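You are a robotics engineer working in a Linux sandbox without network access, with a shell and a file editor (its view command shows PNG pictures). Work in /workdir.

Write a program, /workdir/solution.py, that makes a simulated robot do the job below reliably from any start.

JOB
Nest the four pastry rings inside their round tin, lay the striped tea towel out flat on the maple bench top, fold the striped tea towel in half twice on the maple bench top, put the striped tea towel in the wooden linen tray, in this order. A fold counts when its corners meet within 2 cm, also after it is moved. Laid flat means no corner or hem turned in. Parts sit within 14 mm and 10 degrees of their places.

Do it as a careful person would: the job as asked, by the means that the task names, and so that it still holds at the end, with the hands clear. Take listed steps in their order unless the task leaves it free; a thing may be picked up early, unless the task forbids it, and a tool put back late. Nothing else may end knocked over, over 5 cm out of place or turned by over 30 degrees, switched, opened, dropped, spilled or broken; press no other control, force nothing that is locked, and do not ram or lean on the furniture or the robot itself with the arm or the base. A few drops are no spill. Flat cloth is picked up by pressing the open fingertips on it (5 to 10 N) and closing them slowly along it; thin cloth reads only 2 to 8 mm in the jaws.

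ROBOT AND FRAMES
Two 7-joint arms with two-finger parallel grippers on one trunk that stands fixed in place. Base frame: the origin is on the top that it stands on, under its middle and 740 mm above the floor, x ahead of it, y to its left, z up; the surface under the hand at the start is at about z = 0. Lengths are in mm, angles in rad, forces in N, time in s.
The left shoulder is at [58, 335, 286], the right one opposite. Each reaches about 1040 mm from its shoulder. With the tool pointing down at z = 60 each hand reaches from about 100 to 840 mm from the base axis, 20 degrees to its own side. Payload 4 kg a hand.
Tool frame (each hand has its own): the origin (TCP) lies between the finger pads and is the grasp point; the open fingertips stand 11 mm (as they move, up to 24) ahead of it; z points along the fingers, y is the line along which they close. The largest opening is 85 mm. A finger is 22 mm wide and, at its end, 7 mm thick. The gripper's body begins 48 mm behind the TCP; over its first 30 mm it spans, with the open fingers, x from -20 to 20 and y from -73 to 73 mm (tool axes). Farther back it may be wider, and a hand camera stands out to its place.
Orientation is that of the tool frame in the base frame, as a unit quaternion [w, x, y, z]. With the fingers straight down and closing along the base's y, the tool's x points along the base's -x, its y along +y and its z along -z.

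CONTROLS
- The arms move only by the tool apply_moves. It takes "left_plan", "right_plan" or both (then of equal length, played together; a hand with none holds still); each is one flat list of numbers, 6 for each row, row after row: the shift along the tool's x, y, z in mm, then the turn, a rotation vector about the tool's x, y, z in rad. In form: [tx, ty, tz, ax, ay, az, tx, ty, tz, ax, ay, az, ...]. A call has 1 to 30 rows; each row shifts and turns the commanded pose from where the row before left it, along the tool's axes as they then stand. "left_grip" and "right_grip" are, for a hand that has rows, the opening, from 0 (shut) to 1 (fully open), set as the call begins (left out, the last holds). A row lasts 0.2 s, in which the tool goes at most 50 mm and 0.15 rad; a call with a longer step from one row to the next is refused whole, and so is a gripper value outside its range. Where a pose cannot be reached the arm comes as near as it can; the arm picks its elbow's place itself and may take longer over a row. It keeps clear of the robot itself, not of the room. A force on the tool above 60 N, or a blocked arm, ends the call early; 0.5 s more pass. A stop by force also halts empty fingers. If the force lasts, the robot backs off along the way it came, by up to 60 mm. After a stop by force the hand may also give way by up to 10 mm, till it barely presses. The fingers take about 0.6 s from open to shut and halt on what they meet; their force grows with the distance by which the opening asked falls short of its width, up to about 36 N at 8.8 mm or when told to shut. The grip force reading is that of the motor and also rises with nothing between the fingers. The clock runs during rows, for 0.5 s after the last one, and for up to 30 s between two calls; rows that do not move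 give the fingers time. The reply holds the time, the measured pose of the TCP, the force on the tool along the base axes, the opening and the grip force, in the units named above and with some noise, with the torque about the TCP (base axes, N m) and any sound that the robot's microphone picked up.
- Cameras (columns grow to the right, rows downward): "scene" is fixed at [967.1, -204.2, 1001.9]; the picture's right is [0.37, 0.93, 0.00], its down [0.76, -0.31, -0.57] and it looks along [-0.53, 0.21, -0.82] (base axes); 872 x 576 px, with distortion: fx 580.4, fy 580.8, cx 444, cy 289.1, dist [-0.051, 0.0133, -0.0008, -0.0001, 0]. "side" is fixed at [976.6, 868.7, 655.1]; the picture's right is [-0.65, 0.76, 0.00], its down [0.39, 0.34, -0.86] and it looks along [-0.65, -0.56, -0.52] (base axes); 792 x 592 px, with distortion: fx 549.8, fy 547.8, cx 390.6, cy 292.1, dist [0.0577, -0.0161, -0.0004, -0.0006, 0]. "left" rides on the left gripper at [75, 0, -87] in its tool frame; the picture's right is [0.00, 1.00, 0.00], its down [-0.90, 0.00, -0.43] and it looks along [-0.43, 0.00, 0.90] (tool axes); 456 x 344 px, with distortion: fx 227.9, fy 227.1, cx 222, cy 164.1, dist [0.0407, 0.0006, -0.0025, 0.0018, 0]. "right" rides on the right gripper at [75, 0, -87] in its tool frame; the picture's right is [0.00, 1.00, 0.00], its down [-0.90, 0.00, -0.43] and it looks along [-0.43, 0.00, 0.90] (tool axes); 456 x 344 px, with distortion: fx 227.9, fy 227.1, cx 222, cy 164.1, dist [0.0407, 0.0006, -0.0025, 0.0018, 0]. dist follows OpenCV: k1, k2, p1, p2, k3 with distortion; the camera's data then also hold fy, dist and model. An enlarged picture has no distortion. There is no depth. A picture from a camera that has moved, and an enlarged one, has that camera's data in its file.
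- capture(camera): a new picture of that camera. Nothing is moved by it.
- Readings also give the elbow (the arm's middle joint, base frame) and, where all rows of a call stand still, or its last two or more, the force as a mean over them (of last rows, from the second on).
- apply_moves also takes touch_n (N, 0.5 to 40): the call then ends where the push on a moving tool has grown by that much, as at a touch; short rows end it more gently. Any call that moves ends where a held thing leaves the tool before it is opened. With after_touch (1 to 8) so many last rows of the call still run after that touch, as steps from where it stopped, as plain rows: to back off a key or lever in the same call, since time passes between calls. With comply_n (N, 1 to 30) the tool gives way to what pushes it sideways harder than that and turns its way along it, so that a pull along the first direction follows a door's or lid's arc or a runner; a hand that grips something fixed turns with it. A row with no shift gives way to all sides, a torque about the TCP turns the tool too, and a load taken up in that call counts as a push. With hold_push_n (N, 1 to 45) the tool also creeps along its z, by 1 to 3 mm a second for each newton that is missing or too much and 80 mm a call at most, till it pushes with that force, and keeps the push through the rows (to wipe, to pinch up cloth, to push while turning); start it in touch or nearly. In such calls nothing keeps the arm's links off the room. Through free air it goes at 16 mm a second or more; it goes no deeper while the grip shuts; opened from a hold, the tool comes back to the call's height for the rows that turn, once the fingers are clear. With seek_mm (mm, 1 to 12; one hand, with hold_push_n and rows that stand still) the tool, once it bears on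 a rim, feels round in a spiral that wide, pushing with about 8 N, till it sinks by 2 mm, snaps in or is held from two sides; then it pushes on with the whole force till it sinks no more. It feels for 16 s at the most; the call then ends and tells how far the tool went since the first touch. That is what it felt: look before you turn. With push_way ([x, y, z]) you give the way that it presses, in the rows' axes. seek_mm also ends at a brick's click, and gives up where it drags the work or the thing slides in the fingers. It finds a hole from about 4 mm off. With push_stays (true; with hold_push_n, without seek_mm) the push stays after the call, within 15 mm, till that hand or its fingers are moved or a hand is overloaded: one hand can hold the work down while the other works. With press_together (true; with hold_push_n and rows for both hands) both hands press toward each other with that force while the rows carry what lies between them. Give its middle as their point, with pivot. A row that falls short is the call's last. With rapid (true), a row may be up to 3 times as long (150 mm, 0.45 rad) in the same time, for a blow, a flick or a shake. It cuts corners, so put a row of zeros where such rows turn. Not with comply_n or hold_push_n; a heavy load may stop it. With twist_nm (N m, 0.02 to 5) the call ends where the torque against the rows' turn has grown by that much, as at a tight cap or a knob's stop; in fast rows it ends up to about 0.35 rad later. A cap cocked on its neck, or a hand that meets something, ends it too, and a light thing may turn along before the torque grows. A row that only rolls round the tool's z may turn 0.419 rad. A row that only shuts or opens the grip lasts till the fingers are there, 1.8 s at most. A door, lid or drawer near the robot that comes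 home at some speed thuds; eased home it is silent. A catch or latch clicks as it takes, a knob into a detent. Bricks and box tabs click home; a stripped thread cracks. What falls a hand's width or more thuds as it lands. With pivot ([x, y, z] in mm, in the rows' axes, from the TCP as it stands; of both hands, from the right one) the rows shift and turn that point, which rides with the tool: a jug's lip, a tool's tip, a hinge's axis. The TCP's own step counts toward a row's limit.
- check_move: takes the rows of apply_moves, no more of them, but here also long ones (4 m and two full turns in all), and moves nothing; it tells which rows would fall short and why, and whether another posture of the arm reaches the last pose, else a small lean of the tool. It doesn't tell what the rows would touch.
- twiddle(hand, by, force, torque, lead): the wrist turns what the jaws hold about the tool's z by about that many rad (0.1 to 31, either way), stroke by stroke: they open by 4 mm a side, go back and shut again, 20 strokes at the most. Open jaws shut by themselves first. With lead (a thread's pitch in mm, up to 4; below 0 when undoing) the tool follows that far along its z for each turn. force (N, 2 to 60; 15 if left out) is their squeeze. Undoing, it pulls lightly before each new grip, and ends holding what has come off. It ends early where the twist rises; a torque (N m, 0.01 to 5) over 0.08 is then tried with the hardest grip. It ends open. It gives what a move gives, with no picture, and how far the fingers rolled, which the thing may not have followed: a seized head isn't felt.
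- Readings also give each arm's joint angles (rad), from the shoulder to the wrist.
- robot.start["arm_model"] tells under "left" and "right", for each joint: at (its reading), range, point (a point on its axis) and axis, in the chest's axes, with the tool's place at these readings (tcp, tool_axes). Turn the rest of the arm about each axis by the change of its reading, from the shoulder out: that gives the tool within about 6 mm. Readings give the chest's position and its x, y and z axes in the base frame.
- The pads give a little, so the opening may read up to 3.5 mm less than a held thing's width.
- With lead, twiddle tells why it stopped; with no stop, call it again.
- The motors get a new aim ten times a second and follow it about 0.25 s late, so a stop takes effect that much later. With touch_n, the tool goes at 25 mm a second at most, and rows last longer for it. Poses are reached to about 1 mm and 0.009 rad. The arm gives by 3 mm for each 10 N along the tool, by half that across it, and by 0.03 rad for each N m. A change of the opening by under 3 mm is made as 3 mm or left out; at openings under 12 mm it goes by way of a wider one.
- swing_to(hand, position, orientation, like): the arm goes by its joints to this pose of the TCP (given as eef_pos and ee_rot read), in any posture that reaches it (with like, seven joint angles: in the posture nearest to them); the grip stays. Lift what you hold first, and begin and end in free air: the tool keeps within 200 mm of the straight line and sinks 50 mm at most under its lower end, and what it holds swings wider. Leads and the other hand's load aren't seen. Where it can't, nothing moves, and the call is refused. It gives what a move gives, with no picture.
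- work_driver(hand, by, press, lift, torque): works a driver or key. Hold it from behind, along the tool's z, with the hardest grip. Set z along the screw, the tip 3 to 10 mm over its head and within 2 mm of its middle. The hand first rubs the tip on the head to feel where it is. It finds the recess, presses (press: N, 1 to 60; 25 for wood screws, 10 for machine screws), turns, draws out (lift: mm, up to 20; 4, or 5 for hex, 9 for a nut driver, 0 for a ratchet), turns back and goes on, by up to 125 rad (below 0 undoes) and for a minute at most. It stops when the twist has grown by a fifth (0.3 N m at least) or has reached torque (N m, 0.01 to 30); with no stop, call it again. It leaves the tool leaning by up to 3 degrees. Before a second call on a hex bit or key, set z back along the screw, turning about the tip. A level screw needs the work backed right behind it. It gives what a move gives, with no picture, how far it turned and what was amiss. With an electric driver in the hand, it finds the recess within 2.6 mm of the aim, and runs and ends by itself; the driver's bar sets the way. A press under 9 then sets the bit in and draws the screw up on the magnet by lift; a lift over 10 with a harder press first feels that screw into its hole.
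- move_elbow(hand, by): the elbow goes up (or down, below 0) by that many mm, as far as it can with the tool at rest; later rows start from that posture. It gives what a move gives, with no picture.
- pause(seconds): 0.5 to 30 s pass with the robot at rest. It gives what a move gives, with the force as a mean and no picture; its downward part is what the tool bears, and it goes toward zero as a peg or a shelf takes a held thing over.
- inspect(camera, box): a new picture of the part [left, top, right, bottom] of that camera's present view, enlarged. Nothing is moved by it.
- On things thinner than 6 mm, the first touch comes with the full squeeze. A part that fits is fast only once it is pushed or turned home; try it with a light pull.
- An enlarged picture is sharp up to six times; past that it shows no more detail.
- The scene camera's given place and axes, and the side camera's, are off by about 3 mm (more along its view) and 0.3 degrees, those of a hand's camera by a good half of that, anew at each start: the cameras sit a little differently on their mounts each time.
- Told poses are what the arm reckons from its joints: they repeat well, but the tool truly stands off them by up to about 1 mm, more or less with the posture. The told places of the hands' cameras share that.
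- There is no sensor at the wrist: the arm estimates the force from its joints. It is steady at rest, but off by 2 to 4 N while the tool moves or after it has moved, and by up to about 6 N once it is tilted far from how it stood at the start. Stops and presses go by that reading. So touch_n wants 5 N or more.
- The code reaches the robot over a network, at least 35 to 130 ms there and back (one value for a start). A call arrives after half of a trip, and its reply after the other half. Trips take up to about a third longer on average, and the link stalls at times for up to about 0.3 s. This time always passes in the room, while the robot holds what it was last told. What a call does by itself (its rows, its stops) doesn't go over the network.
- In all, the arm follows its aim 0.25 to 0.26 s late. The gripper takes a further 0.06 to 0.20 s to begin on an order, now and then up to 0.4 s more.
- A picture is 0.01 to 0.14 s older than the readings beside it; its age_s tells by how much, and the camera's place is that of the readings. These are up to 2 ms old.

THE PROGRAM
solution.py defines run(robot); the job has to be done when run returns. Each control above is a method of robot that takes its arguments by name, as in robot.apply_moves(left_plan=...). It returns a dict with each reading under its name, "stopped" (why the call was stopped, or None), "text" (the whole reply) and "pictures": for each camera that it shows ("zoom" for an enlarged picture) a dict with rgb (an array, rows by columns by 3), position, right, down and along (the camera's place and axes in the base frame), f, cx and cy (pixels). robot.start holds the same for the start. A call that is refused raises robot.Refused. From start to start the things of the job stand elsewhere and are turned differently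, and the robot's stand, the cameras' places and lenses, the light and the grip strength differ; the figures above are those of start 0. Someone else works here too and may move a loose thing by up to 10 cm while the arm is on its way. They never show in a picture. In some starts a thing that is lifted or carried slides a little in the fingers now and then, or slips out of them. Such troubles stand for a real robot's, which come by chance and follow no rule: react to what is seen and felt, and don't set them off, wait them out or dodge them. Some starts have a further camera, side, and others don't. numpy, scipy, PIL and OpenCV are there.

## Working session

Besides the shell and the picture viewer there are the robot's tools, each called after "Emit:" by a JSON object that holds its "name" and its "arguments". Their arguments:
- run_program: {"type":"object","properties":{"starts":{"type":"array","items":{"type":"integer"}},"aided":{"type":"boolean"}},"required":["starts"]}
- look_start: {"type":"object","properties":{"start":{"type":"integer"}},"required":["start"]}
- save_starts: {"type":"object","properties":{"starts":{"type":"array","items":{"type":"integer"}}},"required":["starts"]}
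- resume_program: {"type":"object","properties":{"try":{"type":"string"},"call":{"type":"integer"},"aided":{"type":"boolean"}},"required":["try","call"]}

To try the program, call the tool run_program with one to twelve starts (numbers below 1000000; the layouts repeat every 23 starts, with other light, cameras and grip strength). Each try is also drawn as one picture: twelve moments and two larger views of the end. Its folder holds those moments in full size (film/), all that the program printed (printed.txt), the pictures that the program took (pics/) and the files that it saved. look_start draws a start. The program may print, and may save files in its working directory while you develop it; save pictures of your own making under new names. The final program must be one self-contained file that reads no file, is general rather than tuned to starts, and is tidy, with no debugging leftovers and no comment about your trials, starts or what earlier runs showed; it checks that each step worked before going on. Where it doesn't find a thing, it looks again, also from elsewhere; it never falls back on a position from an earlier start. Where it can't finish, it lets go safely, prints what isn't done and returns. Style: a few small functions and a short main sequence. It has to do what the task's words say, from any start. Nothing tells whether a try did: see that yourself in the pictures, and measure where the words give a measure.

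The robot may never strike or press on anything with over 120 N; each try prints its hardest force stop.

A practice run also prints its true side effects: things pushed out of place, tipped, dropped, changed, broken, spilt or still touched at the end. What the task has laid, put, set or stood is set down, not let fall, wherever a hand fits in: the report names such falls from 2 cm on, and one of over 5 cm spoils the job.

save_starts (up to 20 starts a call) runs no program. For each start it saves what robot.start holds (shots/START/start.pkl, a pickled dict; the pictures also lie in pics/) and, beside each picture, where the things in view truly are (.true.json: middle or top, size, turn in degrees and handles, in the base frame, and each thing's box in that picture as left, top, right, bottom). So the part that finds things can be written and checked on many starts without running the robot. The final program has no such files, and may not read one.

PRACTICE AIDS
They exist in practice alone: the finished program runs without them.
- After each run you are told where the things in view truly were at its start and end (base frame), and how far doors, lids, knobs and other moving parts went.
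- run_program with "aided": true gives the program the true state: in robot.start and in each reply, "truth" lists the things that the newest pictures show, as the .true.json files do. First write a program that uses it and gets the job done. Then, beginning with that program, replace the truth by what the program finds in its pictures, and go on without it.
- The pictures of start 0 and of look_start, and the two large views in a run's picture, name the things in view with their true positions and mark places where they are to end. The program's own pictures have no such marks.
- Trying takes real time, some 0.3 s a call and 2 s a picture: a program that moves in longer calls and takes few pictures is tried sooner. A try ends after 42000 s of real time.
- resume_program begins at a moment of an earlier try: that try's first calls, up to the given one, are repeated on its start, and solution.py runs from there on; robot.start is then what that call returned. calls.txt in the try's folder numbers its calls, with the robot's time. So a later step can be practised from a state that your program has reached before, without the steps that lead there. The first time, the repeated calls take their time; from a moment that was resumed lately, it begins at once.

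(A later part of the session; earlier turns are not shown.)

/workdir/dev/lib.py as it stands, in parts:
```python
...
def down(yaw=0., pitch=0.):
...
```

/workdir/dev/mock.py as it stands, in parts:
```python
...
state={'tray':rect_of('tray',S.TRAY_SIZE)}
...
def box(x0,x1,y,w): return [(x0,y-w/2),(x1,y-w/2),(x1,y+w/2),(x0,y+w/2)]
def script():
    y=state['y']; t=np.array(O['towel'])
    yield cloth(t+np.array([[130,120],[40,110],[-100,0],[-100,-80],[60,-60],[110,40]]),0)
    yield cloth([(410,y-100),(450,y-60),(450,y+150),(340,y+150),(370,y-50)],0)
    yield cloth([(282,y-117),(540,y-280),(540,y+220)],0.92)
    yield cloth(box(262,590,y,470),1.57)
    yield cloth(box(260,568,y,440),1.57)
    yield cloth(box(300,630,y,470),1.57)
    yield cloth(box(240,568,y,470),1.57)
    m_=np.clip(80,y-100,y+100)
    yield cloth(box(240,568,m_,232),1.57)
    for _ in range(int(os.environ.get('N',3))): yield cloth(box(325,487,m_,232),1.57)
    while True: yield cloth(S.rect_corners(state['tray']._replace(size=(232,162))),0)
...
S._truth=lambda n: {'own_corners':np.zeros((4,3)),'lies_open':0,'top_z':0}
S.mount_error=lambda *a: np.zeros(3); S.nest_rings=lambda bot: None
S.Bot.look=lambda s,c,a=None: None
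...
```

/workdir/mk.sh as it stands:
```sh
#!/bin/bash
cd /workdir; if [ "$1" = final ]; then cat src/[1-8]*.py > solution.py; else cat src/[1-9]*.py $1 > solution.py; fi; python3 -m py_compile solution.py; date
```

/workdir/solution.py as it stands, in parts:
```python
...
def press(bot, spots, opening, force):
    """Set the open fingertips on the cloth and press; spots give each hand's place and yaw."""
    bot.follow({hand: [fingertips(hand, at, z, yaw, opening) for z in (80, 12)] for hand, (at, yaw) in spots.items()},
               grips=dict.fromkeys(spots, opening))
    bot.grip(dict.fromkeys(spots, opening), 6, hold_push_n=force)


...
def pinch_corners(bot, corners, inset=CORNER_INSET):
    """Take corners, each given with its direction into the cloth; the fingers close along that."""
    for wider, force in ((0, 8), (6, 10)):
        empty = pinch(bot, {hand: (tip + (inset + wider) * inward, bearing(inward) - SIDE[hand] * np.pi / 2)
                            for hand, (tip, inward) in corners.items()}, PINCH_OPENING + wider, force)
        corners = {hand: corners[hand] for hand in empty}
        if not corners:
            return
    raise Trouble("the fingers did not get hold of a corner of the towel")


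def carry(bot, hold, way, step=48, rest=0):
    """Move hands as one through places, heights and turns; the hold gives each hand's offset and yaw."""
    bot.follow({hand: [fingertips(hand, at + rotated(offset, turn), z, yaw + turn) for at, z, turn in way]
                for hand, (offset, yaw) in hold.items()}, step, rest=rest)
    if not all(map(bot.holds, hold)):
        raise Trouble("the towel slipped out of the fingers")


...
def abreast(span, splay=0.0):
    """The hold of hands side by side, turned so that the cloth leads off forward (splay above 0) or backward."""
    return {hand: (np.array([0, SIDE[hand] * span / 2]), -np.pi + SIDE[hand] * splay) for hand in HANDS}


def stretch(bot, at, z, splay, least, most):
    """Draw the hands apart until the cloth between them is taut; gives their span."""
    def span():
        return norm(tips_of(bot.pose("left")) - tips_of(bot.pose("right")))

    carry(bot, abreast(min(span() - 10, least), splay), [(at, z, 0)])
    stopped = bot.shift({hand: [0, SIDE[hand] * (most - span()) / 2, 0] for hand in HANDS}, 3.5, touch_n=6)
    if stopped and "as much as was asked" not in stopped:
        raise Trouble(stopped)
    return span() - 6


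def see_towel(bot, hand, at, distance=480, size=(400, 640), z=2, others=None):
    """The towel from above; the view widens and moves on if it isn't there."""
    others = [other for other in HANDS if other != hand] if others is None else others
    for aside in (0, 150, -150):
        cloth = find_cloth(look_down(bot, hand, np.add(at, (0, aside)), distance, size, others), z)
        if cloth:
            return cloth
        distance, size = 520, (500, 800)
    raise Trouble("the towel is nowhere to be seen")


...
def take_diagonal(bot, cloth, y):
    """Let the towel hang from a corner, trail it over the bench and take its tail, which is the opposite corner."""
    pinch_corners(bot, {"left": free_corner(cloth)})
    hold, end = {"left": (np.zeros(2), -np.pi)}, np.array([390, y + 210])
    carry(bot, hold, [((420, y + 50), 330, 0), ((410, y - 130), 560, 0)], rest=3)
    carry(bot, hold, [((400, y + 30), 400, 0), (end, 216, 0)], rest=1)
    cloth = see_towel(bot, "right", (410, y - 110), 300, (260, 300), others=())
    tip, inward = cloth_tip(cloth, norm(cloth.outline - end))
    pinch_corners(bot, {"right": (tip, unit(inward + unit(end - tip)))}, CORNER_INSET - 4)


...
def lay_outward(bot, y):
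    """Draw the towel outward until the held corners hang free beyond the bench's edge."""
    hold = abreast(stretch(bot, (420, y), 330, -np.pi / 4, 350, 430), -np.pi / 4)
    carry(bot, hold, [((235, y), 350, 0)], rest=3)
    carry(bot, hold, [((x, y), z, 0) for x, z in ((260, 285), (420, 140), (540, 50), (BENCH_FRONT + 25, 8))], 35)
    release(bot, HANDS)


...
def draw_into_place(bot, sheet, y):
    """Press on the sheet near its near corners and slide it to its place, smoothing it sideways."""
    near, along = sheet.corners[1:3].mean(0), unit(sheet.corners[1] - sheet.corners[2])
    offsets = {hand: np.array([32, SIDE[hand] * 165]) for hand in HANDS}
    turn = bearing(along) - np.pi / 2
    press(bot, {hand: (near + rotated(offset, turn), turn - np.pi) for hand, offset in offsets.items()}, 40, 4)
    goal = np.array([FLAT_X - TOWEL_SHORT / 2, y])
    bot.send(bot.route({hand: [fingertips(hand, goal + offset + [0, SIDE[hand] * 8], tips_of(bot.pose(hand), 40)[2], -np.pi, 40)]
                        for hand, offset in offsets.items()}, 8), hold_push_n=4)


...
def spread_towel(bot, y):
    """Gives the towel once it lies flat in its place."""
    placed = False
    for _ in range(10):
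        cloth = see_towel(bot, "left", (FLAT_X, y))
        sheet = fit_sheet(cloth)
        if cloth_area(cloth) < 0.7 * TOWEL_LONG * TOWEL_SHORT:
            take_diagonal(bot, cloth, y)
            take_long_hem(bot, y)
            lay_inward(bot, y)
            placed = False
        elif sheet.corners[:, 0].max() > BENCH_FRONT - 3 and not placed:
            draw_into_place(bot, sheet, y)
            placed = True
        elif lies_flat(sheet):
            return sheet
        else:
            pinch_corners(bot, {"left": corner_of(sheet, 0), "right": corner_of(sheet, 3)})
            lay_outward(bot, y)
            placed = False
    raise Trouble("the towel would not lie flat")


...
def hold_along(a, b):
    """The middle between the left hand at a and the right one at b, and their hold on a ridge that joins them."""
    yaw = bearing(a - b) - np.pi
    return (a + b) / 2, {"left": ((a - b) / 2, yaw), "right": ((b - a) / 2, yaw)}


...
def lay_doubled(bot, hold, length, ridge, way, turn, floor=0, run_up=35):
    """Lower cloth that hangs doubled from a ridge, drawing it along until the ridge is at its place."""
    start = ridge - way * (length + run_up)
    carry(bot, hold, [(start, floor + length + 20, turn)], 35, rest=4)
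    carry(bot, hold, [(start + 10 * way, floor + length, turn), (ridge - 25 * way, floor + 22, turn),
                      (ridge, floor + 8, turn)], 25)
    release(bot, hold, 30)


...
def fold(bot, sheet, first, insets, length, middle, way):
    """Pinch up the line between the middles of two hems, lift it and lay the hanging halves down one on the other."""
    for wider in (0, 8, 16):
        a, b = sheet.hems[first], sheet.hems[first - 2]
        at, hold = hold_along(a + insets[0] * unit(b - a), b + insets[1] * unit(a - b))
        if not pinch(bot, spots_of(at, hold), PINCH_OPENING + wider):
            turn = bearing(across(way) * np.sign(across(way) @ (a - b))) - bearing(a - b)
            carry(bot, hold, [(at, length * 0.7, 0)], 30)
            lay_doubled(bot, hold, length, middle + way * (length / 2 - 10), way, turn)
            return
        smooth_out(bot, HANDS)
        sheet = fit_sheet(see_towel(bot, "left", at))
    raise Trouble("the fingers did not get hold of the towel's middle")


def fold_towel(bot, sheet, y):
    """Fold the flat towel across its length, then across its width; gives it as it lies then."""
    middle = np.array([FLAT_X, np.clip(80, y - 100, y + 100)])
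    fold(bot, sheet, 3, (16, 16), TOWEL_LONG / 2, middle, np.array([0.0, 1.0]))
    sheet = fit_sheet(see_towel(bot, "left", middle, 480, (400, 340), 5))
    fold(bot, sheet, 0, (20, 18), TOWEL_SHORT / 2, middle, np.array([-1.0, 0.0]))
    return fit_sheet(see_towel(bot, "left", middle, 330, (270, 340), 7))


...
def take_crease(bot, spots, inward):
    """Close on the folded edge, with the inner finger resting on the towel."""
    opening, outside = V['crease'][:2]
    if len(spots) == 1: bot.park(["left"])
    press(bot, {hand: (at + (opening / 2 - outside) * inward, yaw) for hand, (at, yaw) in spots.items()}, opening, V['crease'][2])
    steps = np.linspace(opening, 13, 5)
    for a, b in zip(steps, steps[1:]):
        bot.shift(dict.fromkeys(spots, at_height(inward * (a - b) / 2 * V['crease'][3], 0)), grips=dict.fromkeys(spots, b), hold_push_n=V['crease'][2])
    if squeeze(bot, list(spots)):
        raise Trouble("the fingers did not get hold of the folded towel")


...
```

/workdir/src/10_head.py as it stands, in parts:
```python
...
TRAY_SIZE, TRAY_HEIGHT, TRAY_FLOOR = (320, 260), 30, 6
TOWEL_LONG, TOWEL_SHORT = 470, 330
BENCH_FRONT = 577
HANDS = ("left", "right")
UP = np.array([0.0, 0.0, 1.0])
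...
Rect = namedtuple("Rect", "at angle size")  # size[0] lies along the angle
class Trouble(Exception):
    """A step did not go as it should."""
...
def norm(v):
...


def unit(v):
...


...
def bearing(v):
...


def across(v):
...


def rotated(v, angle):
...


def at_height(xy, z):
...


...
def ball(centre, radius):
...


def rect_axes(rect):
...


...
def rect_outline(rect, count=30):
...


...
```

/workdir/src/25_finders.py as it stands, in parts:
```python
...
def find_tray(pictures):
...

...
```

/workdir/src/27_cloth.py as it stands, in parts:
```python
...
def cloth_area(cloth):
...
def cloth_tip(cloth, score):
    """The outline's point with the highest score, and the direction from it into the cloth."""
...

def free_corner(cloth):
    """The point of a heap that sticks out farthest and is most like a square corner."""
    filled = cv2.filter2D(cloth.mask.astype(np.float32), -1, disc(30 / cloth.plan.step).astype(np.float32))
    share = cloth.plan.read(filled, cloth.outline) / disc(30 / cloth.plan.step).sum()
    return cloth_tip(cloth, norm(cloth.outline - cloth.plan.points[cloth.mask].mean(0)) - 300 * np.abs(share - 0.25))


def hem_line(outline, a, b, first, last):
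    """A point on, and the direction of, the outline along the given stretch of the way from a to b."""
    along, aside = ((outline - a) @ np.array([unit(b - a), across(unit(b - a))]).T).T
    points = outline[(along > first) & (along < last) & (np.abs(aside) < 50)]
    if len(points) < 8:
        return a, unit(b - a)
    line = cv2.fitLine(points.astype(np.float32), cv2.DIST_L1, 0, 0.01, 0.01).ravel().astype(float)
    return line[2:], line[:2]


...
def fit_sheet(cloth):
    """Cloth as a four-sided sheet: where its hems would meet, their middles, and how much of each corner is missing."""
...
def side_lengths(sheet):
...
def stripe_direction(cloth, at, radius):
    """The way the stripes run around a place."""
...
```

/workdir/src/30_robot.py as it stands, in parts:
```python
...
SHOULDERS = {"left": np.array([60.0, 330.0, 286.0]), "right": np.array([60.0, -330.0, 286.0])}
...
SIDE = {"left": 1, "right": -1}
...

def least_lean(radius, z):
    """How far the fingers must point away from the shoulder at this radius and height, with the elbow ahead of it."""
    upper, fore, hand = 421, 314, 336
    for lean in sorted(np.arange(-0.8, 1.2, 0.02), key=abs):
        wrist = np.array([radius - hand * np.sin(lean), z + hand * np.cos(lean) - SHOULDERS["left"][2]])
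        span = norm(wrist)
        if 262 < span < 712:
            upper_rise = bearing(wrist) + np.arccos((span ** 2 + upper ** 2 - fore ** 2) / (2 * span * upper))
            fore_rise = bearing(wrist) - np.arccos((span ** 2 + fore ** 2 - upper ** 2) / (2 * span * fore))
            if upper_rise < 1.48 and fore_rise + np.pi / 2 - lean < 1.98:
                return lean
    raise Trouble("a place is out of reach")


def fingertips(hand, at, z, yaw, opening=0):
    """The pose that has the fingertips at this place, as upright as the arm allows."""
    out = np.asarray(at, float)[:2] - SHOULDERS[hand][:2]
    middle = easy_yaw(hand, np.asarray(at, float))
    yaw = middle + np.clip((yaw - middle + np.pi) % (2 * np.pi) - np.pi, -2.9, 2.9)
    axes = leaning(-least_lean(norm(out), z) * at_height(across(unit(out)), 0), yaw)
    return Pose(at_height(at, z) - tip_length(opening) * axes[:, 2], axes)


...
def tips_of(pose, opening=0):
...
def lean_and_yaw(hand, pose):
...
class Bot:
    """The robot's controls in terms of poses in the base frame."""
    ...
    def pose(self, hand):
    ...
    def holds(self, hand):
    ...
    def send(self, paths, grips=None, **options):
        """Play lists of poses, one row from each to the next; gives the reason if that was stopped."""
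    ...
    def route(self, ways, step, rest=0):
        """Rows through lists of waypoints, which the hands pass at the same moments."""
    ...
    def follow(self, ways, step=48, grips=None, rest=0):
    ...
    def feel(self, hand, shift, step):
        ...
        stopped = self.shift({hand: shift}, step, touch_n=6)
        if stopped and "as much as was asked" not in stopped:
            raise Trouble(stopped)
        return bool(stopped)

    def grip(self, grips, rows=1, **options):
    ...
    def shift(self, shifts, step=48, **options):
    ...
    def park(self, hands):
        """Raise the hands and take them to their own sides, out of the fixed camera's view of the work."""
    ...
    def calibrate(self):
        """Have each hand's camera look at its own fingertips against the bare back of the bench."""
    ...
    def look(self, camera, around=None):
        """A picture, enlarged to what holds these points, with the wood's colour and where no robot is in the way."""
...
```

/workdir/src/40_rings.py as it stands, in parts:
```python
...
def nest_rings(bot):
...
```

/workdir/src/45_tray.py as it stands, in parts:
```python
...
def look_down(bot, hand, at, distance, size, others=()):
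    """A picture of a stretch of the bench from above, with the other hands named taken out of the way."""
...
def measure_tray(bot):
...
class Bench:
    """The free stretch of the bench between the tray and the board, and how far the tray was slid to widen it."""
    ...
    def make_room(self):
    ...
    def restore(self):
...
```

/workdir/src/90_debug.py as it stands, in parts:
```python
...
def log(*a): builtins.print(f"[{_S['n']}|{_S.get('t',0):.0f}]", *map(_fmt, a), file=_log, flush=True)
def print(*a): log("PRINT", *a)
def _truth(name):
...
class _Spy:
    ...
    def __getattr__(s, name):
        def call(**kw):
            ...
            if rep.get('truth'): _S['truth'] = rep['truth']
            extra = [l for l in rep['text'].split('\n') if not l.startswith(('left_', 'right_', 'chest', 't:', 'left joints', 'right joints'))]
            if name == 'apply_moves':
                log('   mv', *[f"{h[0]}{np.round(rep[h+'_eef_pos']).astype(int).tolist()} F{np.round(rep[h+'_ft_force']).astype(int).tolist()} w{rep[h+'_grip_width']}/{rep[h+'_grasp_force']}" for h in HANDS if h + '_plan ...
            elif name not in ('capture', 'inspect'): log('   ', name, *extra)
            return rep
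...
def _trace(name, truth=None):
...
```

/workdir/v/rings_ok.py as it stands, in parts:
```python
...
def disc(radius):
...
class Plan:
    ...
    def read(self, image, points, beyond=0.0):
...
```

```bash
cd /workdir; python3 - <<'E'
s=open('src/30_robot.py').read()
a=s.index('def least_lean'); b=s.index('def fingertips')
s=s[:a]+'''def least_lean(radius, z):
    """How far the fingers should point away from the shoulder here, so that the elbow stays ahead of it if it can."""
    upper, fore, hand = 421, 314, 336
    costs = {}
    for lean in np.arange(-40, 60) / 50:
        wrist = np.array([radius - hand * np.sin(lean), z + hand * np.cos(lean) - SHOULDERS["left"][2]])
        span = norm(wrist)
        if 262 < span < 712:
            upper_rise = bearing(wrist) + np.arccos((span ** 2 + upper ** 2 - fore ** 2) / (2 * span * upper))
            fore_rise = bearing(wrist) - np.arccos((span ** 2 + fore ** 2 - upper ** 2) / (2 * span * fore))
            if fore_rise + np.pi / 2 - lean < 1.98:
                costs[lean] = abs(lean) + 5 * max(upper_rise - 1.48, 0)
    if not costs:
        raise Trouble("a place is out of reach")
    return min(costs, key=costs.get)


'''+s[b:]
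open('src/30_robot.py','w').write(s)
E
cat > src/50_towel.py <<'E'
# ---------------------------------------------------------------- handling cloth

PINCH_OPENING, CORNER_INSET = 56, 42
CLOTH_READS = (1.4, 7)  # the openings between which the fingers have a good hold of cloth


def press(bot, spots, opening, force=8):
    """Set the open fingertips on the cloth and press; spots give each hand's place and yaw."""
    bot.follow({hand: [fingertips(hand, at, z, yaw, opening) for z in (80, 11)] for hand, (at, yaw) in spots.items()},
               grips=dict.fromkeys(spots, opening))
    bot.grip(dict.fromkeys(spots, opening), 6, hold_push_n=force)


def squeeze(bot, hands):
    """Take the pressure off the fingertips and shut them on what lies between; gives the hands without a good hold."""
    bot.shift(dict.fromkeys(hands, 5 * UP))
    bot.grip(dict.fromkeys(hands, 0))
    for _ in range(2):
        jammed = [hand for hand in hands if bot.opening(hand) > CLOTH_READS[1]]
        if jammed:
            bot.grip({hand: bot.opening(hand) + 5 for hand in jammed})
            bot.grip(dict.fromkeys(jammed, 0))
    bot.shift(dict.fromkeys(hands, 20 * UP))
    return [hand for hand in hands if not bot.holds(hand) or bot.opening(hand) < CLOTH_READS[0]]


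def pinch(bot, spots, opening=PINCH_OPENING, force=8):
    """Push up a ridge between the fingers and take it; gives the hands without a good hold."""
    press(bot, spots, opening, force)
    for step in np.linspace(opening, 9, 6)[1:]:
        bot.grip(dict.fromkeys(spots, step), hold_push_n=force)
    return squeeze(bot, list(spots))


def pinch_corners(bot, corners, inset=CORNER_INSET):
    """Take corners, each given with its direction into the cloth; the fingers close along that."""
    for deeper, force in ((0, 8), (12, 10)):
        empty = pinch(bot, {hand: (tip + (inset + deeper) * inward, bearing(inward) - SIDE[hand] * np.pi / 2)
                            for hand, (tip, inward) in corners.items()}, PINCH_OPENING + deeper / 2, force)
        corners = {hand: corners[hand] for hand in empty}
        if not corners:
            return
    raise Trouble("the fingers did not get hold of a corner of the towel")


def carry(bot, hold, way, step=48, rest=0):
    """Move hands as one through places, heights and turns; the hold gives each hand's offset and yaw."""
    bot.follow({hand: [fingertips(hand, at + rotated(offset, turn), z, yaw + turn) for at, z, turn in way]
                for hand, (offset, yaw) in hold.items()}, step, rest=rest)
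    if not all(map(bot.holds, hold)):
        raise Trouble("the towel slipped out of the fingers")


def release(bot, hands, opening=40):
    bot.grip(dict.fromkeys(hands, opening))
    bot.shift(dict.fromkeys(hands, 70 * UP), 25)


def abreast(span, splay=0.0):
    """The hold of hands side by side, turned so that the cloth leads off forward (splay above 0) or backward."""
    return {hand: (np.array([0, SIDE[hand] * span / 2]), -np.pi + SIDE[hand] * splay) for hand in HANDS}


def stretch(bot, at, z, splay, least, most):
    """Draw the hands apart until the cloth between them is taut; gives their span."""
    def span():
        return norm(tips_of(bot.pose("left")) - tips_of(bot.pose("right")))

    carry(bot, abreast(min(span() - 10, least), splay), [(at, z, 0)])
    stopped = bot.shift({hand: [0, SIDE[hand] * (most - span()) / 2, 0] for hand in HANDS}, 3.5, touch_n=6)
    if stopped and "as much as was asked" not in stopped:
        raise Trouble(stopped)
    return span() - 6


def see_towel(bot, hand, at, distance=480, size=(400, 640), z=2, others=None):
    """The towel from above; the view widens and moves on if it isn't there."""
    others = [other for other in HANDS if other != hand] if others is None else others
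    for aside in (0, 150, -150):
        cloth = find_cloth(look_down(bot, hand, np.add(at, (0, aside)), distance, size, others), z)
        if cloth:
            return cloth
        distance, size = 520, (500, 800)
    raise Trouble("the towel is nowhere to be seen")


def set_cloth_down(bot, y):
    """Lower what the hands still hold onto the free stretch of the bench, and let go of it."""
    holding = [hand for hand in HANDS if bot.holds(hand)]
    if len(holding) == 1:
        bot.park([hand for hand in HANDS if hand not in holding])
    if holding:
        tips = {hand: tips_of(bot.pose(hand)) for hand in holding}
        middle, aside = np.mean(list(tips.values()), 0), 120 * sum(SIDE[hand] for hand in holding)
        hold = {hand: (0.95 * (tips[hand] - middle)[:2], lean_and_yaw(hand, bot.pose(hand))[1]) for hand in holding}
        with suppress(Trouble):
            carry(bot, hold, [(middle[:2], max(middle[2], 200), 0), ((380, y), 240, 0), ((440, y + aside), 20, 0)], 35)
        release(bot, holding)
    bot.park(HANDS)


# ---------------------------------------------------------------- spreading the towel

FLAT_X = BENCH_FRONT - 12 - TOWEL_SHORT / 2  # the middle of the flat towel


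def take_diagonal(bot, cloth, y):
    """Let the towel hang from a corner, trail it over the bench and take its tail, which is the opposite corner."""
    pinch_corners(bot, {"left": free_corner(cloth)})
    hold, end = {"left": (np.zeros(2), -np.pi)}, np.array([400, y + 215])
    carry(bot, hold, [((430, y + 30), 330, 0), ((420, y - 185), 555, 0)], rest=3)
    carry(bot, hold, [((410, y - 30), 420, 0), ((400, y + 120), 310, 0), (end, 290, 0)], rest=1)
    cloth = see_towel(bot, "right", (410, y - 110), 300, (260, 300), others=())
    tip, inward = cloth_tip(cloth, norm(cloth.outline - end))
    pinch_corners(bot, {"right": (tip, unit(inward + unit(end - tip)))}, CORNER_INSET - 4)


def take_long_hem(bot, y):
    """Lay the towel down as two flaps behind its diagonal, and move one hand on to the upper flap's corner."""
    hold = abreast(stretch(bot, (360, y - 10), 320, 0, 380, 490) - 14)
    carry(bot, hold, [((260, y - 10), 315, 0)], rest=4)
    carry(bot, hold, [((x, y - 10), z, 0) for x, z in ((290, 240), (430, 120), (530, 50))], 35)
    overlap = np.array([450, y - 10])
    flaps = find_cloth(bot.look("scene", at_height(rect_outline(Rect(overlap, 0, (300, 400))), 10)), 10)
    hand = "left" if flaps and np.prod(stripe_direction(flaps, overlap, 55)) < 0 else "right"
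    carry(bot, {hand: hold[hand]}, [((530, y - 10 - 20 * SIDE[hand]), 25, 0)])
    release(bot, [hand])
    cloth = see_towel(bot, hand, (370, y - 10 + 60 * SIDE[hand]), 400, (340, 400), others=())
    pinch_corners(bot, {hand: cloth_tip(cloth, cloth.outline @ unit([-1, 0.35 * SIDE[hand]]))})


def lay_inward(bot, y):
    """Draw the towel in over the bench's edge, which smooths its far part, and set the held corners down."""
    hold = abreast(stretch(bot, (420, y), 330, np.pi / 4, 350, 430), np.pi / 4)
    carry(bot, hold, [((620, y), 320, 0)], rest=2)
    carry(bot, hold, [((x, y), z, 0) for x, z in ((610, 180), (450, 60), (290, 40), (275, 12))], 35)
    release(bot, HANDS, 30)


def lay_outward(bot, y):
    """Draw the towel outward until the held corners hang free beyond the bench's edge."""
    hold = abreast(stretch(bot, (420, y), 330, -np.pi / 4, 350, 430), -np.pi / 4)
    carry(bot, hold, [((250, y), 345, 0)], rest=3)
    carry(bot, hold, [((x, y), z, 0) for x, z in ((270, 285), (420, 140), (540, 50), (BENCH_FRONT + 25, 8))], 35)
    release(bot, HANDS)


def corner_of(sheet, k):
    corner = sheet.corners[k]
    return corner, unit(unit(sheet.hems[k] - corner) + unit(sheet.hems[k - 1] - corner))


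def draw_into_place(bot, sheet, y):
    """Press on the sheet near its near corners and slide it to its place, smoothing it sideways."""
    near, along = sheet.corners[1:3].mean(0), unit(sheet.corners[1] - sheet.corners[2])
    offsets = {hand: np.array([32, SIDE[hand] * 160]) for hand in HANDS}
    turn, goal = bearing(along) - np.pi / 2, np.array([FLAT_X - TOWEL_SHORT / 2, y])
    press(bot, {hand: (near + rotated(offset, turn), turn - np.pi) for hand, offset in offsets.items()}, 40)
    bot.send(bot.route({hand: [fingertips(hand, goal + offset + [0, SIDE[hand] * 4], tips_of(bot.pose(hand), 40)[2], -np.pi, 40)]
                        for hand, offset in offsets.items()}, 8), hold_push_n=8)


def lies_open(cloth, sheet):
    """Whether the towel lies as one sheet, with its length across the bench."""
    return (cloth_area(cloth) > 0.58 * TOWEL_LONG * TOWEL_SHORT and side_lengths(sheet)[1::2].min() > 390
            and abs(stripe_direction(cloth, sheet.hems.mean(0), 100)[1]) > 0.9)


def lies_flat(sheet):
    lack = np.array([TOWEL_SHORT, TOWEL_LONG] * 2) - side_lengths(sheet)
    return sheet.missing.max() < 15 and np.abs(lack).max() < 14


def spread_towel(bot, y):
    """Gives the towel once it lies flat in its place."""
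    for _ in range(9):
        cloth = see_towel(bot, "left", (FLAT_X, y))
        sheet = fit_sheet(cloth)
        is_open, overhangs = lies_open(cloth, sheet), sheet.corners[:, 0].max() > BENCH_FRONT - 3
        if is_open and (overhangs or lies_flat(sheet) and norm(sheet.hems.mean(0) - (FLAT_X, y)) > 20):
            draw_into_place(bot, sheet, y)
        elif is_open and lies_flat(sheet):
            return sheet
        elif is_open and sheet.missing[[0, 3]].max() < 18:
            pinch_corners(bot, {"left": corner_of(sheet, 0), "right": corner_of(sheet, 3)})
            lay_outward(bot, y)
        else:
            take_diagonal(bot, cloth, y)
            take_long_hem(bot, y)
            lay_inward(bot, y)
    raise Trouble("the towel would not lie flat")


# ---------------------------------------------------------------- folding the towel

def hold_along(a, b):
    """The middle between the left hand at a and the right one at b, and their hold on a ridge that joins them."""
    yaw = bearing(a - b) - np.pi
    return (a + b) / 2, {"left": ((a - b) / 2, yaw), "right": ((b - a) / 2, yaw)}


def spots_of(middle, hold):
    return {hand: (middle + offset, yaw) for hand, (offset, yaw) in hold.items()}


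def lay_doubled(bot, hold, length, ridge, way, turn, floor=0, run_up=35):
    """Lower cloth that hangs doubled from a ridge, drawing it along until the ridge is at its place."""
    start = ridge - way * (length + run_up)
    carry(bot, hold, [(start, floor + length + 20, turn)], 35, rest=4)
    carry(bot, hold, [(start + 10 * way, floor + length, turn), (ridge - 25 * way, floor + 22, turn),
                      (ridge, floor + 8, turn)], 25)
    release(bot, hold, 30)


def fold(bot, sheet, first, insets, length, middle, way):
    """Pinch up the line between the middles of two hems, lift it and lay the hanging halves down one on the other."""
    a, b = sheet.hems[first], sheet.hems[first - 2]
    at, hold = hold_along(a + insets[0] * unit(b - a), b + insets[1] * unit(a - b))
    if pinch(bot, spots_of(at, hold), *V[first]):
        raise Trouble("the fingers did not get hold of the towel's middle")
    turn = bearing(across(way) * np.sign(across(way) @ (a - b))) - bearing(a - b)
    carry(bot, hold, [(at, length * 0.7, 0)], 30)
    lay_doubled(bot, hold, length, middle + way * (length / 2 - 10), way, turn)


def fold_towel(bot, sheet, y):
    """Fold the flat towel across its length, then across its width; gives it as it lies then."""
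    middle = np.array([FLAT_X, np.clip(80, y - 100, y + 100)])
    fold(bot, sheet, 3, (16, 16), TOWEL_LONG / 2, middle, np.array([0.0, 1.0]))
    sheet = fit_sheet(see_towel(bot, "left", middle, 480, (400, 340), 5))
    fold(bot, sheet, 0, (20, V['hem']), TOWEL_SHORT / 2, middle, np.array([-1.0, 0.0]))
    return fit_sheet(see_towel(bot, "left", middle, 330, (270, 340), 7))


# ---------------------------------------------------------------- the towel into the tray

def take_crease(bot, spots, inward):
    """Close on the folded edge, with the inner finger resting on the towel."""
    opening, outside = V['crease'][:2]
    if len(spots) == 1: bot.park(["left"])
    press(bot, {hand: (at + (opening / 2 - outside) * inward, yaw) for hand, (at, yaw) in spots.items()}, opening, V['crease'][2])
    steps = np.linspace(opening, 13, 5)
    for a, b in zip(steps, steps[1:]):
        bot.shift(dict.fromkeys(spots, at_height(inward * (a - b) / 2 * V['crease'][3], 0)), grips=dict.fromkeys(spots, b), hold_push_n=V['crease'][2])
    if squeeze(bot, list(spots)):
        raise Trouble("the fingers did not get hold of the folded towel")


def crease_hold(sheet):
    a, b = sheet.corners[1], sheet.corners[2]
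    inward = across(unit(b - a))
    at, hold = hold_along(a + 22 * unit(b - a), b + 22 * unit(a - b))
    if V['one']:
        hold = {"right": (np.zeros(2), hold["right"][1])}
    return at, hold, inward


def put_in_tray(bot, sheet, tray):
    at, hold, inward = crease_hold(sheet)
    take_crease(bot, spots_of(at, hold), inward)
    length, way = TOWEL_SHORT / 2, rect_axes(tray)[1]
    turn = tray.angle - bearing(sheet.corners[1] - sheet.corners[2])
    ridge, high = tray.at + way * (length / 2 - 12), length + TRAY_HEIGHT + 25
    start = ridge - way * (length + 12)
    carry(bot, hold, [(at + 40 * inward, length * 0.7, 0)] + [(at + (start - at) * t + (1 - t) * 60 * inward, high, turn * t) for t in (0, 0.25, 0.5, 0.75, 1)], 35)
    lay_doubled(bot, hold, length, ridge, way, turn, TRAY_FLOOR, 12)
E
python3 - <<'E'
s=open('/workdir/src/27_cloth.py').read()
a=s.index('def free_corner'); b=s.index('def hem_line')
s=s[:a]+'''def free_corner(cloth):
    """The point of a heap, in easy reach of the left hand, that sticks out farthest and is most like a square corner."""
    filled = cv2.filter2D(cloth.mask.astype(np.float32), -1, disc(30 / cloth.plan.step).astype(np.float32))
    share = cloth.plan.read(filled, cloth.outline) / disc(30 / cloth.plan.step).sum()
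    awkward = (np.abs(norm(cloth.outline - SHOULDERS["left"][:2]) - 480) > 240) | (cloth.outline[:, 0] > BENCH_FRONT - 4)
    out = norm(cloth.outline - cloth.plan.points[cloth.mask].mean(0))
    return cloth_tip(cloth, out - 300 * np.abs(share - 0.25) - 200 * awkward)


'''+s[b:]
open('/workdir/src/27_cloth.py','w').write(s)
s=open('/workdir/src/90_debug.py').read()
s=s.replace('''w{rep[h+'_grip_width']}/{rep[h+'_grasp_force']}" for h''','''w{rep[h+'_grip_width']}/{rep[h+'_grasp_force']} j{np.round(rep[h+'_joint angles'][:3],1).tolist()}".replace(', ', ',') for h''')
s=s.replace("'chest', 't:',","'chest', 't:', 'stops so far',")
open('/workdir/src/90_debug.py','w').write(s)
E
cat > dev/q2.py <<'E'

V = {}
def tt():
    t = _truth('tea towel') or {'own_corners': np.zeros((4, 3)), 'lies_open': 0, 'top_z': 0}; return np.array(t['own_corners']), t
def _c(a): return str(np.round(a).astype(int).tolist()).replace(' ', '')
_find_cloth = find_cloth
def find_cloth(picture, z):
    cl = _find_cloth(picture, z)
    try:
        c, t = tt(); s = fit_sheet(cl)
        gap = max(norm(a - b) for a in c for b in c)
        log('SEEN', f"open {t['lies_open']} top {t['top_z']:.0f} area {cloth_area(cl) / TOWEL_LONG / TOWEL_SHORT:.2f} miss {_c(s.missing)} len {_c(side_lengths(s))} pairs {norm(c[0] - c[1]):.0f},{norm(c[2] - c[3]):.0f} all {gap:.0f}", 'T', _c(c), 'S', _c(s.corners))
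    except Exception as e: log('SEEN ?', repr(e))
    return cl
_squeeze = squeeze
def squeeze(bot, hands):
    w = [bot.opening(h) for h in hands]; n = _S['n']; r = _squeeze(bot, hands)
    log('PINCH', *[f"{h[0]}{a:.0f}>{bot.opening(h)}/{bot.readings[h + '_grasp_force']:.0f}" for h, a in zip(hands, w)], 'jam' * ((_S['n'] - n - 3) // 2)); return r
_lay_doubled = lay_doubled
def lay_doubled(bot, hold, length, ridge, way, turn, floor=0, run_up=35):
    carry(bot, hold, [(ridge - way * (length + run_up), floor + length + 20, turn)], 35, rest=4)
    if floor: log('TRAYLOOK', [find_tray([bot.look(h)]) for h in hold])
    bot.look("scene", ball(at_height(ridge - way * (length + 35), length / 2), 220)); c, t = tt(); log('HANG', _c(c))
    _lay_doubled(bot, hold, length, ridge, way, turn, floor, run_up)
def _step(name):
    f = globals()[name]
    def g(*a, **k):
        log('STEP', name); r = f(*a, **k)
        if name == 'stretch': log('span', r)
        return r
    globals()[name] = g
for _n in ('take_diagonal', 'take_long_hem', 'lay_inward', 'lay_outward', 'draw_into_place', 'fold', 'put_in_tray', 'slide_tray', 'stretch', 'take_crease', 'set_cloth_down'): _step(_n)
_trace('measure_wooden', lambda a: 'linen tray' if a[1] == 'right' else 'drying')
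CREASES = [(44, 10, 6, 0), (44, 10, 6, 1), (56, 10, 6, 1), (56, 8, 6, 0.5)]
def _run(robot):
    bot = Bot(robot); bot.calibrate(); bot.park(HANDS)
    k = int(abs(sum(robot.start['pictures']['scene']['position'])) * 10)
    V.update({3: ((56, 8), (66, 8), (48, 8))[k % 3], 0: ((56, 8), (70, 8), (60, 12), (70, 12))[k // 3 % 4], 'hem': 16, 'one': k // 12 % 2}); V.update(V.pop('force', {})); log('gap', V)
    try: nest_rings(bot)
    except Trouble as e: print(e)
    log('STAGE rings')
    bench = Bench(bot); bench.make_room(); y = bench.middle; log('STAGE room', y)
    for _ in range(3):
        try: sheet = spread_towel(bot, y); break
        except Trouble as e:
            print(e); set_cloth_down(bot, y)
            if _S['t'] > 480: return
    else: return
    log('STAGE flat')
    sheet = fold_towel(bot, sheet, y); log('STAGE folded')
    middle = np.array([FLAT_X, np.clip(80, y - 100, y + 100)])
    for i in range(2):
        V['crease'] = CREASES[(k // 24 + i) % 4]; log('STAGE crease', V['crease'])
        if i == 1 or _S['t'] > 480: break
        at, hold, inward = crease_hold(sheet)
        try:
            take_crease(bot, spots_of(at, hold), inward)
            carry(bot, hold, [(at + 40 * inward, 115, 0)], 30)
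            lay_doubled(bot, hold, TOWEL_SHORT / 2, middle - [72, 0], np.array([-1., 0]), np.pi / 2 - bearing(sheet.corners[1] - sheet.corners[2]))
        except Trouble as e: print(e); release(bot, hold)
        sheet = fit_sheet(see_towel(bot, "left", middle, 330, (270, 340), 7))
    tray = measure_tray(bot)
    put_in_tray(bot, sheet, tray)
    see_towel(bot, "right", tray.at, 400, (340, 340), 12); log('STAGE tray', tray)
    bench.restore(); bot.park(HANDS)
E
python3 - <<'E'
s=open('/workdir/dev/mock.py').read()
s=s.replace("    yield cloth([(282,y-117),(540,y-280),(540,y+220)],0.92)\n    yield cloth(box(262,590,y,470),1.57)\n    yield cloth(box(260,568,y,440),1.57)","    for _ in range(2): yield cloth([(282,y-117*F),(540,y-280*F),(540,y+220*F)],0.92*F)\n    yield cloth(box(260,548,y,440),1.57)").replace("def script():","F=int(os.environ.get('F',1))\ndef script():").replace("os.environ.get('N',3)","os.environ.get('N',2)").replace("box(240,568,y,470)","box(236,566,y,470)")
s=s.replace("S.mount_error=","S.find_tray=lambda p: state['tray']; S.mount_error=")
open('/workdir/dev/mock.py','w').write(s)
E
./mk.sh dev/q2.py; for l in 0 3 9 16 20; do for F in 1 -1; do echo "L$l F$F"; F=$F V="{'one':0}" python3 dev/mock.py $l | head -8; done; done
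```

```text
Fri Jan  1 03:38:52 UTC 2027
L0 F1
[151|239] MOCK close 117.76 P([432.0, -282.0, 83.0]) P([250.0, -306.0, 83.0]) x24
[156|249] STAGE tray Rect([341.0, -309.0] 7.0 [320, 260]) 
L0 F-1
[151|239] MOCK close 117.76 P([432.0, -282.0, 83.0]) P([250.0, -306.0, 83.0]) x24
[156|249] STAGE tray Rect([341.0, -309.0] 7.0 [320, 260]) 
L3 F1
[149|234] MOCK close 146.22 P([394.0, -512.0, 209.0]) P([220.0, -488.0, 214.0]) x34
[151|238] MOCK close 94.15 P([427.0, -387.0, 66.0]) P([251.0, -352.0, 67.0]) 
[152|241] MOCK close 89.68 P([437.0, -350.0, 37.0]) P([260.0, -311.0, 38.0]) x7
[154|243] MOCK reach left P([437.0, -350.0, 120.0]) 722.48 0.84 
[154|243] MOCK close 89.68 P([437.0, -350.0, 120.0]) P([260.0, -311.0, 120.0]) 
[155|243] MOCK close 132.14 P([425.0, -260.0, 139.0]) P([267.0, -320.0, 137.0]) x2
[156|249] STAGE tray Rect([332.0, -402.0] -13.0 [320, 260]) 
L3 F-1
[149|234] MOCK close 146.22 P([394.0, -512.0, 209.0]) P([220.0, -488.0, 214.0]) x34
[151|238] MOCK close 94.15 P([427.0, -387.0, 66.0]) P([251.0, -352.0, 67.0]) 
[152|241] MOCK close 89.68 P([437.0, -350.0, 37.0]) P([260.0, -311.0, 38.0]) x7
[154|243] MOCK reach left P([437.0, -350.0, 120.0]) 722.48 0.84 
[154|243] MOCK close 89.68 P([437.0, -350.0, 120.0]) P([260.0, -311.0, 120.0]) 
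[155|243] MOCK close 132.14 P([425.0, -260.0, 139.0]) P([267.0, -320.0, 137.0]) x2
[156|249] STAGE tray Rect([332.0, -402.0] -13.0 [320, 260]) 
L9 F1
[150|235] MOCK close 147.01 P([388.0, -522.0, 208.0]) P([214.0, -496.0, 214.0]) x35
[152|238] MOCK close 99.24 P([423.0, -398.0, 66.0]) P([248.0, -361.0, 67.0]) 
[152|238] MOCK close 82.49 P([430.0, -372.0, 44.0]) P([255.0, -333.0, 45.0]) x2
[154|242] MOCK close 79.99 P([434.0, -361.0, 84.0]) P([258.0, -320.0, 84.0]) x6
[156|244] MOCK close 135.18 P([421.0, -270.0, 139.0]) P([265.0, -329.0, 137.0]) x2
[157|249] STAGE tray Rect([328.0, -412.0] -14.0 [320, 260]) 
L9 F-1
[150|235] MOCK close 147.01 P([388.0, -522.0, 208.0]) P([214.0, -496.0, 214.0]) x35
[152|238] MOCK close 99.24 P([423.0, -398.0, 66.0]) P([248.0, -361.0, 67.0]) 
[152|238] MOCK close 82.49 P([430.0, -372.0, 44.0]) P([255.0, -333.0, 45.0]) x2
[154|242] MOCK close 79.99 P([434.0, -361.0, 84.0]) P([258.0, -320.0, 84.0]) x6
[156|244] MOCK close 135.18 P([421.0, -270.0, 139.0]) P([265.0, -329.0, 137.0]) x2
[157|249] STAGE tray Rect([328.0, -412.0] -14.0 [320, 260]) 
L16 F1
[151|240] MOCK close 141.25 P([454.0, -267.0, 115.0]) P([274.0, -309.0, 115.0]) x11
[156|251] STAGE tray Rect([360.0, -272.0] 12.0 [320, 260]) 
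L16 F-1
[151|240] MOCK close 141.25 P([454.0, -267.0, 115.0]) P([274.0, -309.0, 115.0]) x11
[156|251] STAGE tray Rect([360.0, -272.0] 12.0 [320, 260]) 
L20 F1
[141|221] MOCK close 121.72 P([441.0, -162.0, 244.0]) P([288.0, -256.0, 243.0]) x6
[141|221] MOCK close 98.65 P([445.0, -254.0, 244.0]) P([273.0, -307.0, 243.0]) 
[143|228] MOCK close 118.68 P([435.0, -408.0, 212.0]) P([260.0, -390.0, 214.0]) x25
[149|240] STAGE tray Rect([364.0, -298.0] -9.0 [320, 260]) 
L20 F-1
[141|221] MOCK close 121.72 P([441.0, -162.0, 244.0]) P([288.0, -256.0, 243.0]) x6
[141|221] MOCK close 98.65 P([445.0, -254.0, 244.0]) P([273.0, -307.0, 243.0]) 
[143|228] MOCK close 118.68 P([435.0, -408.0, 212.0]) P([260.0, -390.0, 214.0]) x25
[149|240] STAGE tray Rect([364.0, -298.0] -9.0 [320, 260]) 
```

```bash
cd /workdir; grep -h real runs/019_start{4,11,3,12}/log.txt; sed -i "s/        V\['crease'\] = CREASES\[(k \/\/ 24 + i) % 4\]; log('STAGE crease', V\['crease'\])/        if i == 0 and _S['t'] > 520: continue\n        V['one'] = i; V['crease'] = CREASES[(k \/\/ 12 + i) % 4]; log('STAGE crease', V['crease'], i)/; s/if i == 1 or _S\['t'\] > 480: break/if i == 1: break/" dev/q2.py; ./mk.sh dev/q2.py; for l in 3 9 20 5; do python3 dev/mock.py $l | head -8; done
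```

```text
[129|149] real 450.06
[213|218] real 663.95
[166|221] real 1332.80
[159|204] real 1279.41
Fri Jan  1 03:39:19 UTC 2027
[157|248] STAGE tray Rect([332.0, -402.0] -13.0 [320, 260]) 
[157|247] STAGE tray Rect([328.0, -412.0] -14.0 [320, 260]) 
[150|240] STAGE tray Rect([364.0, -298.0] -9.0 [320, 260]) 
[150|237] STAGE tray Rect([371.0, -344.0] 0.0 [320, 260]) 
```

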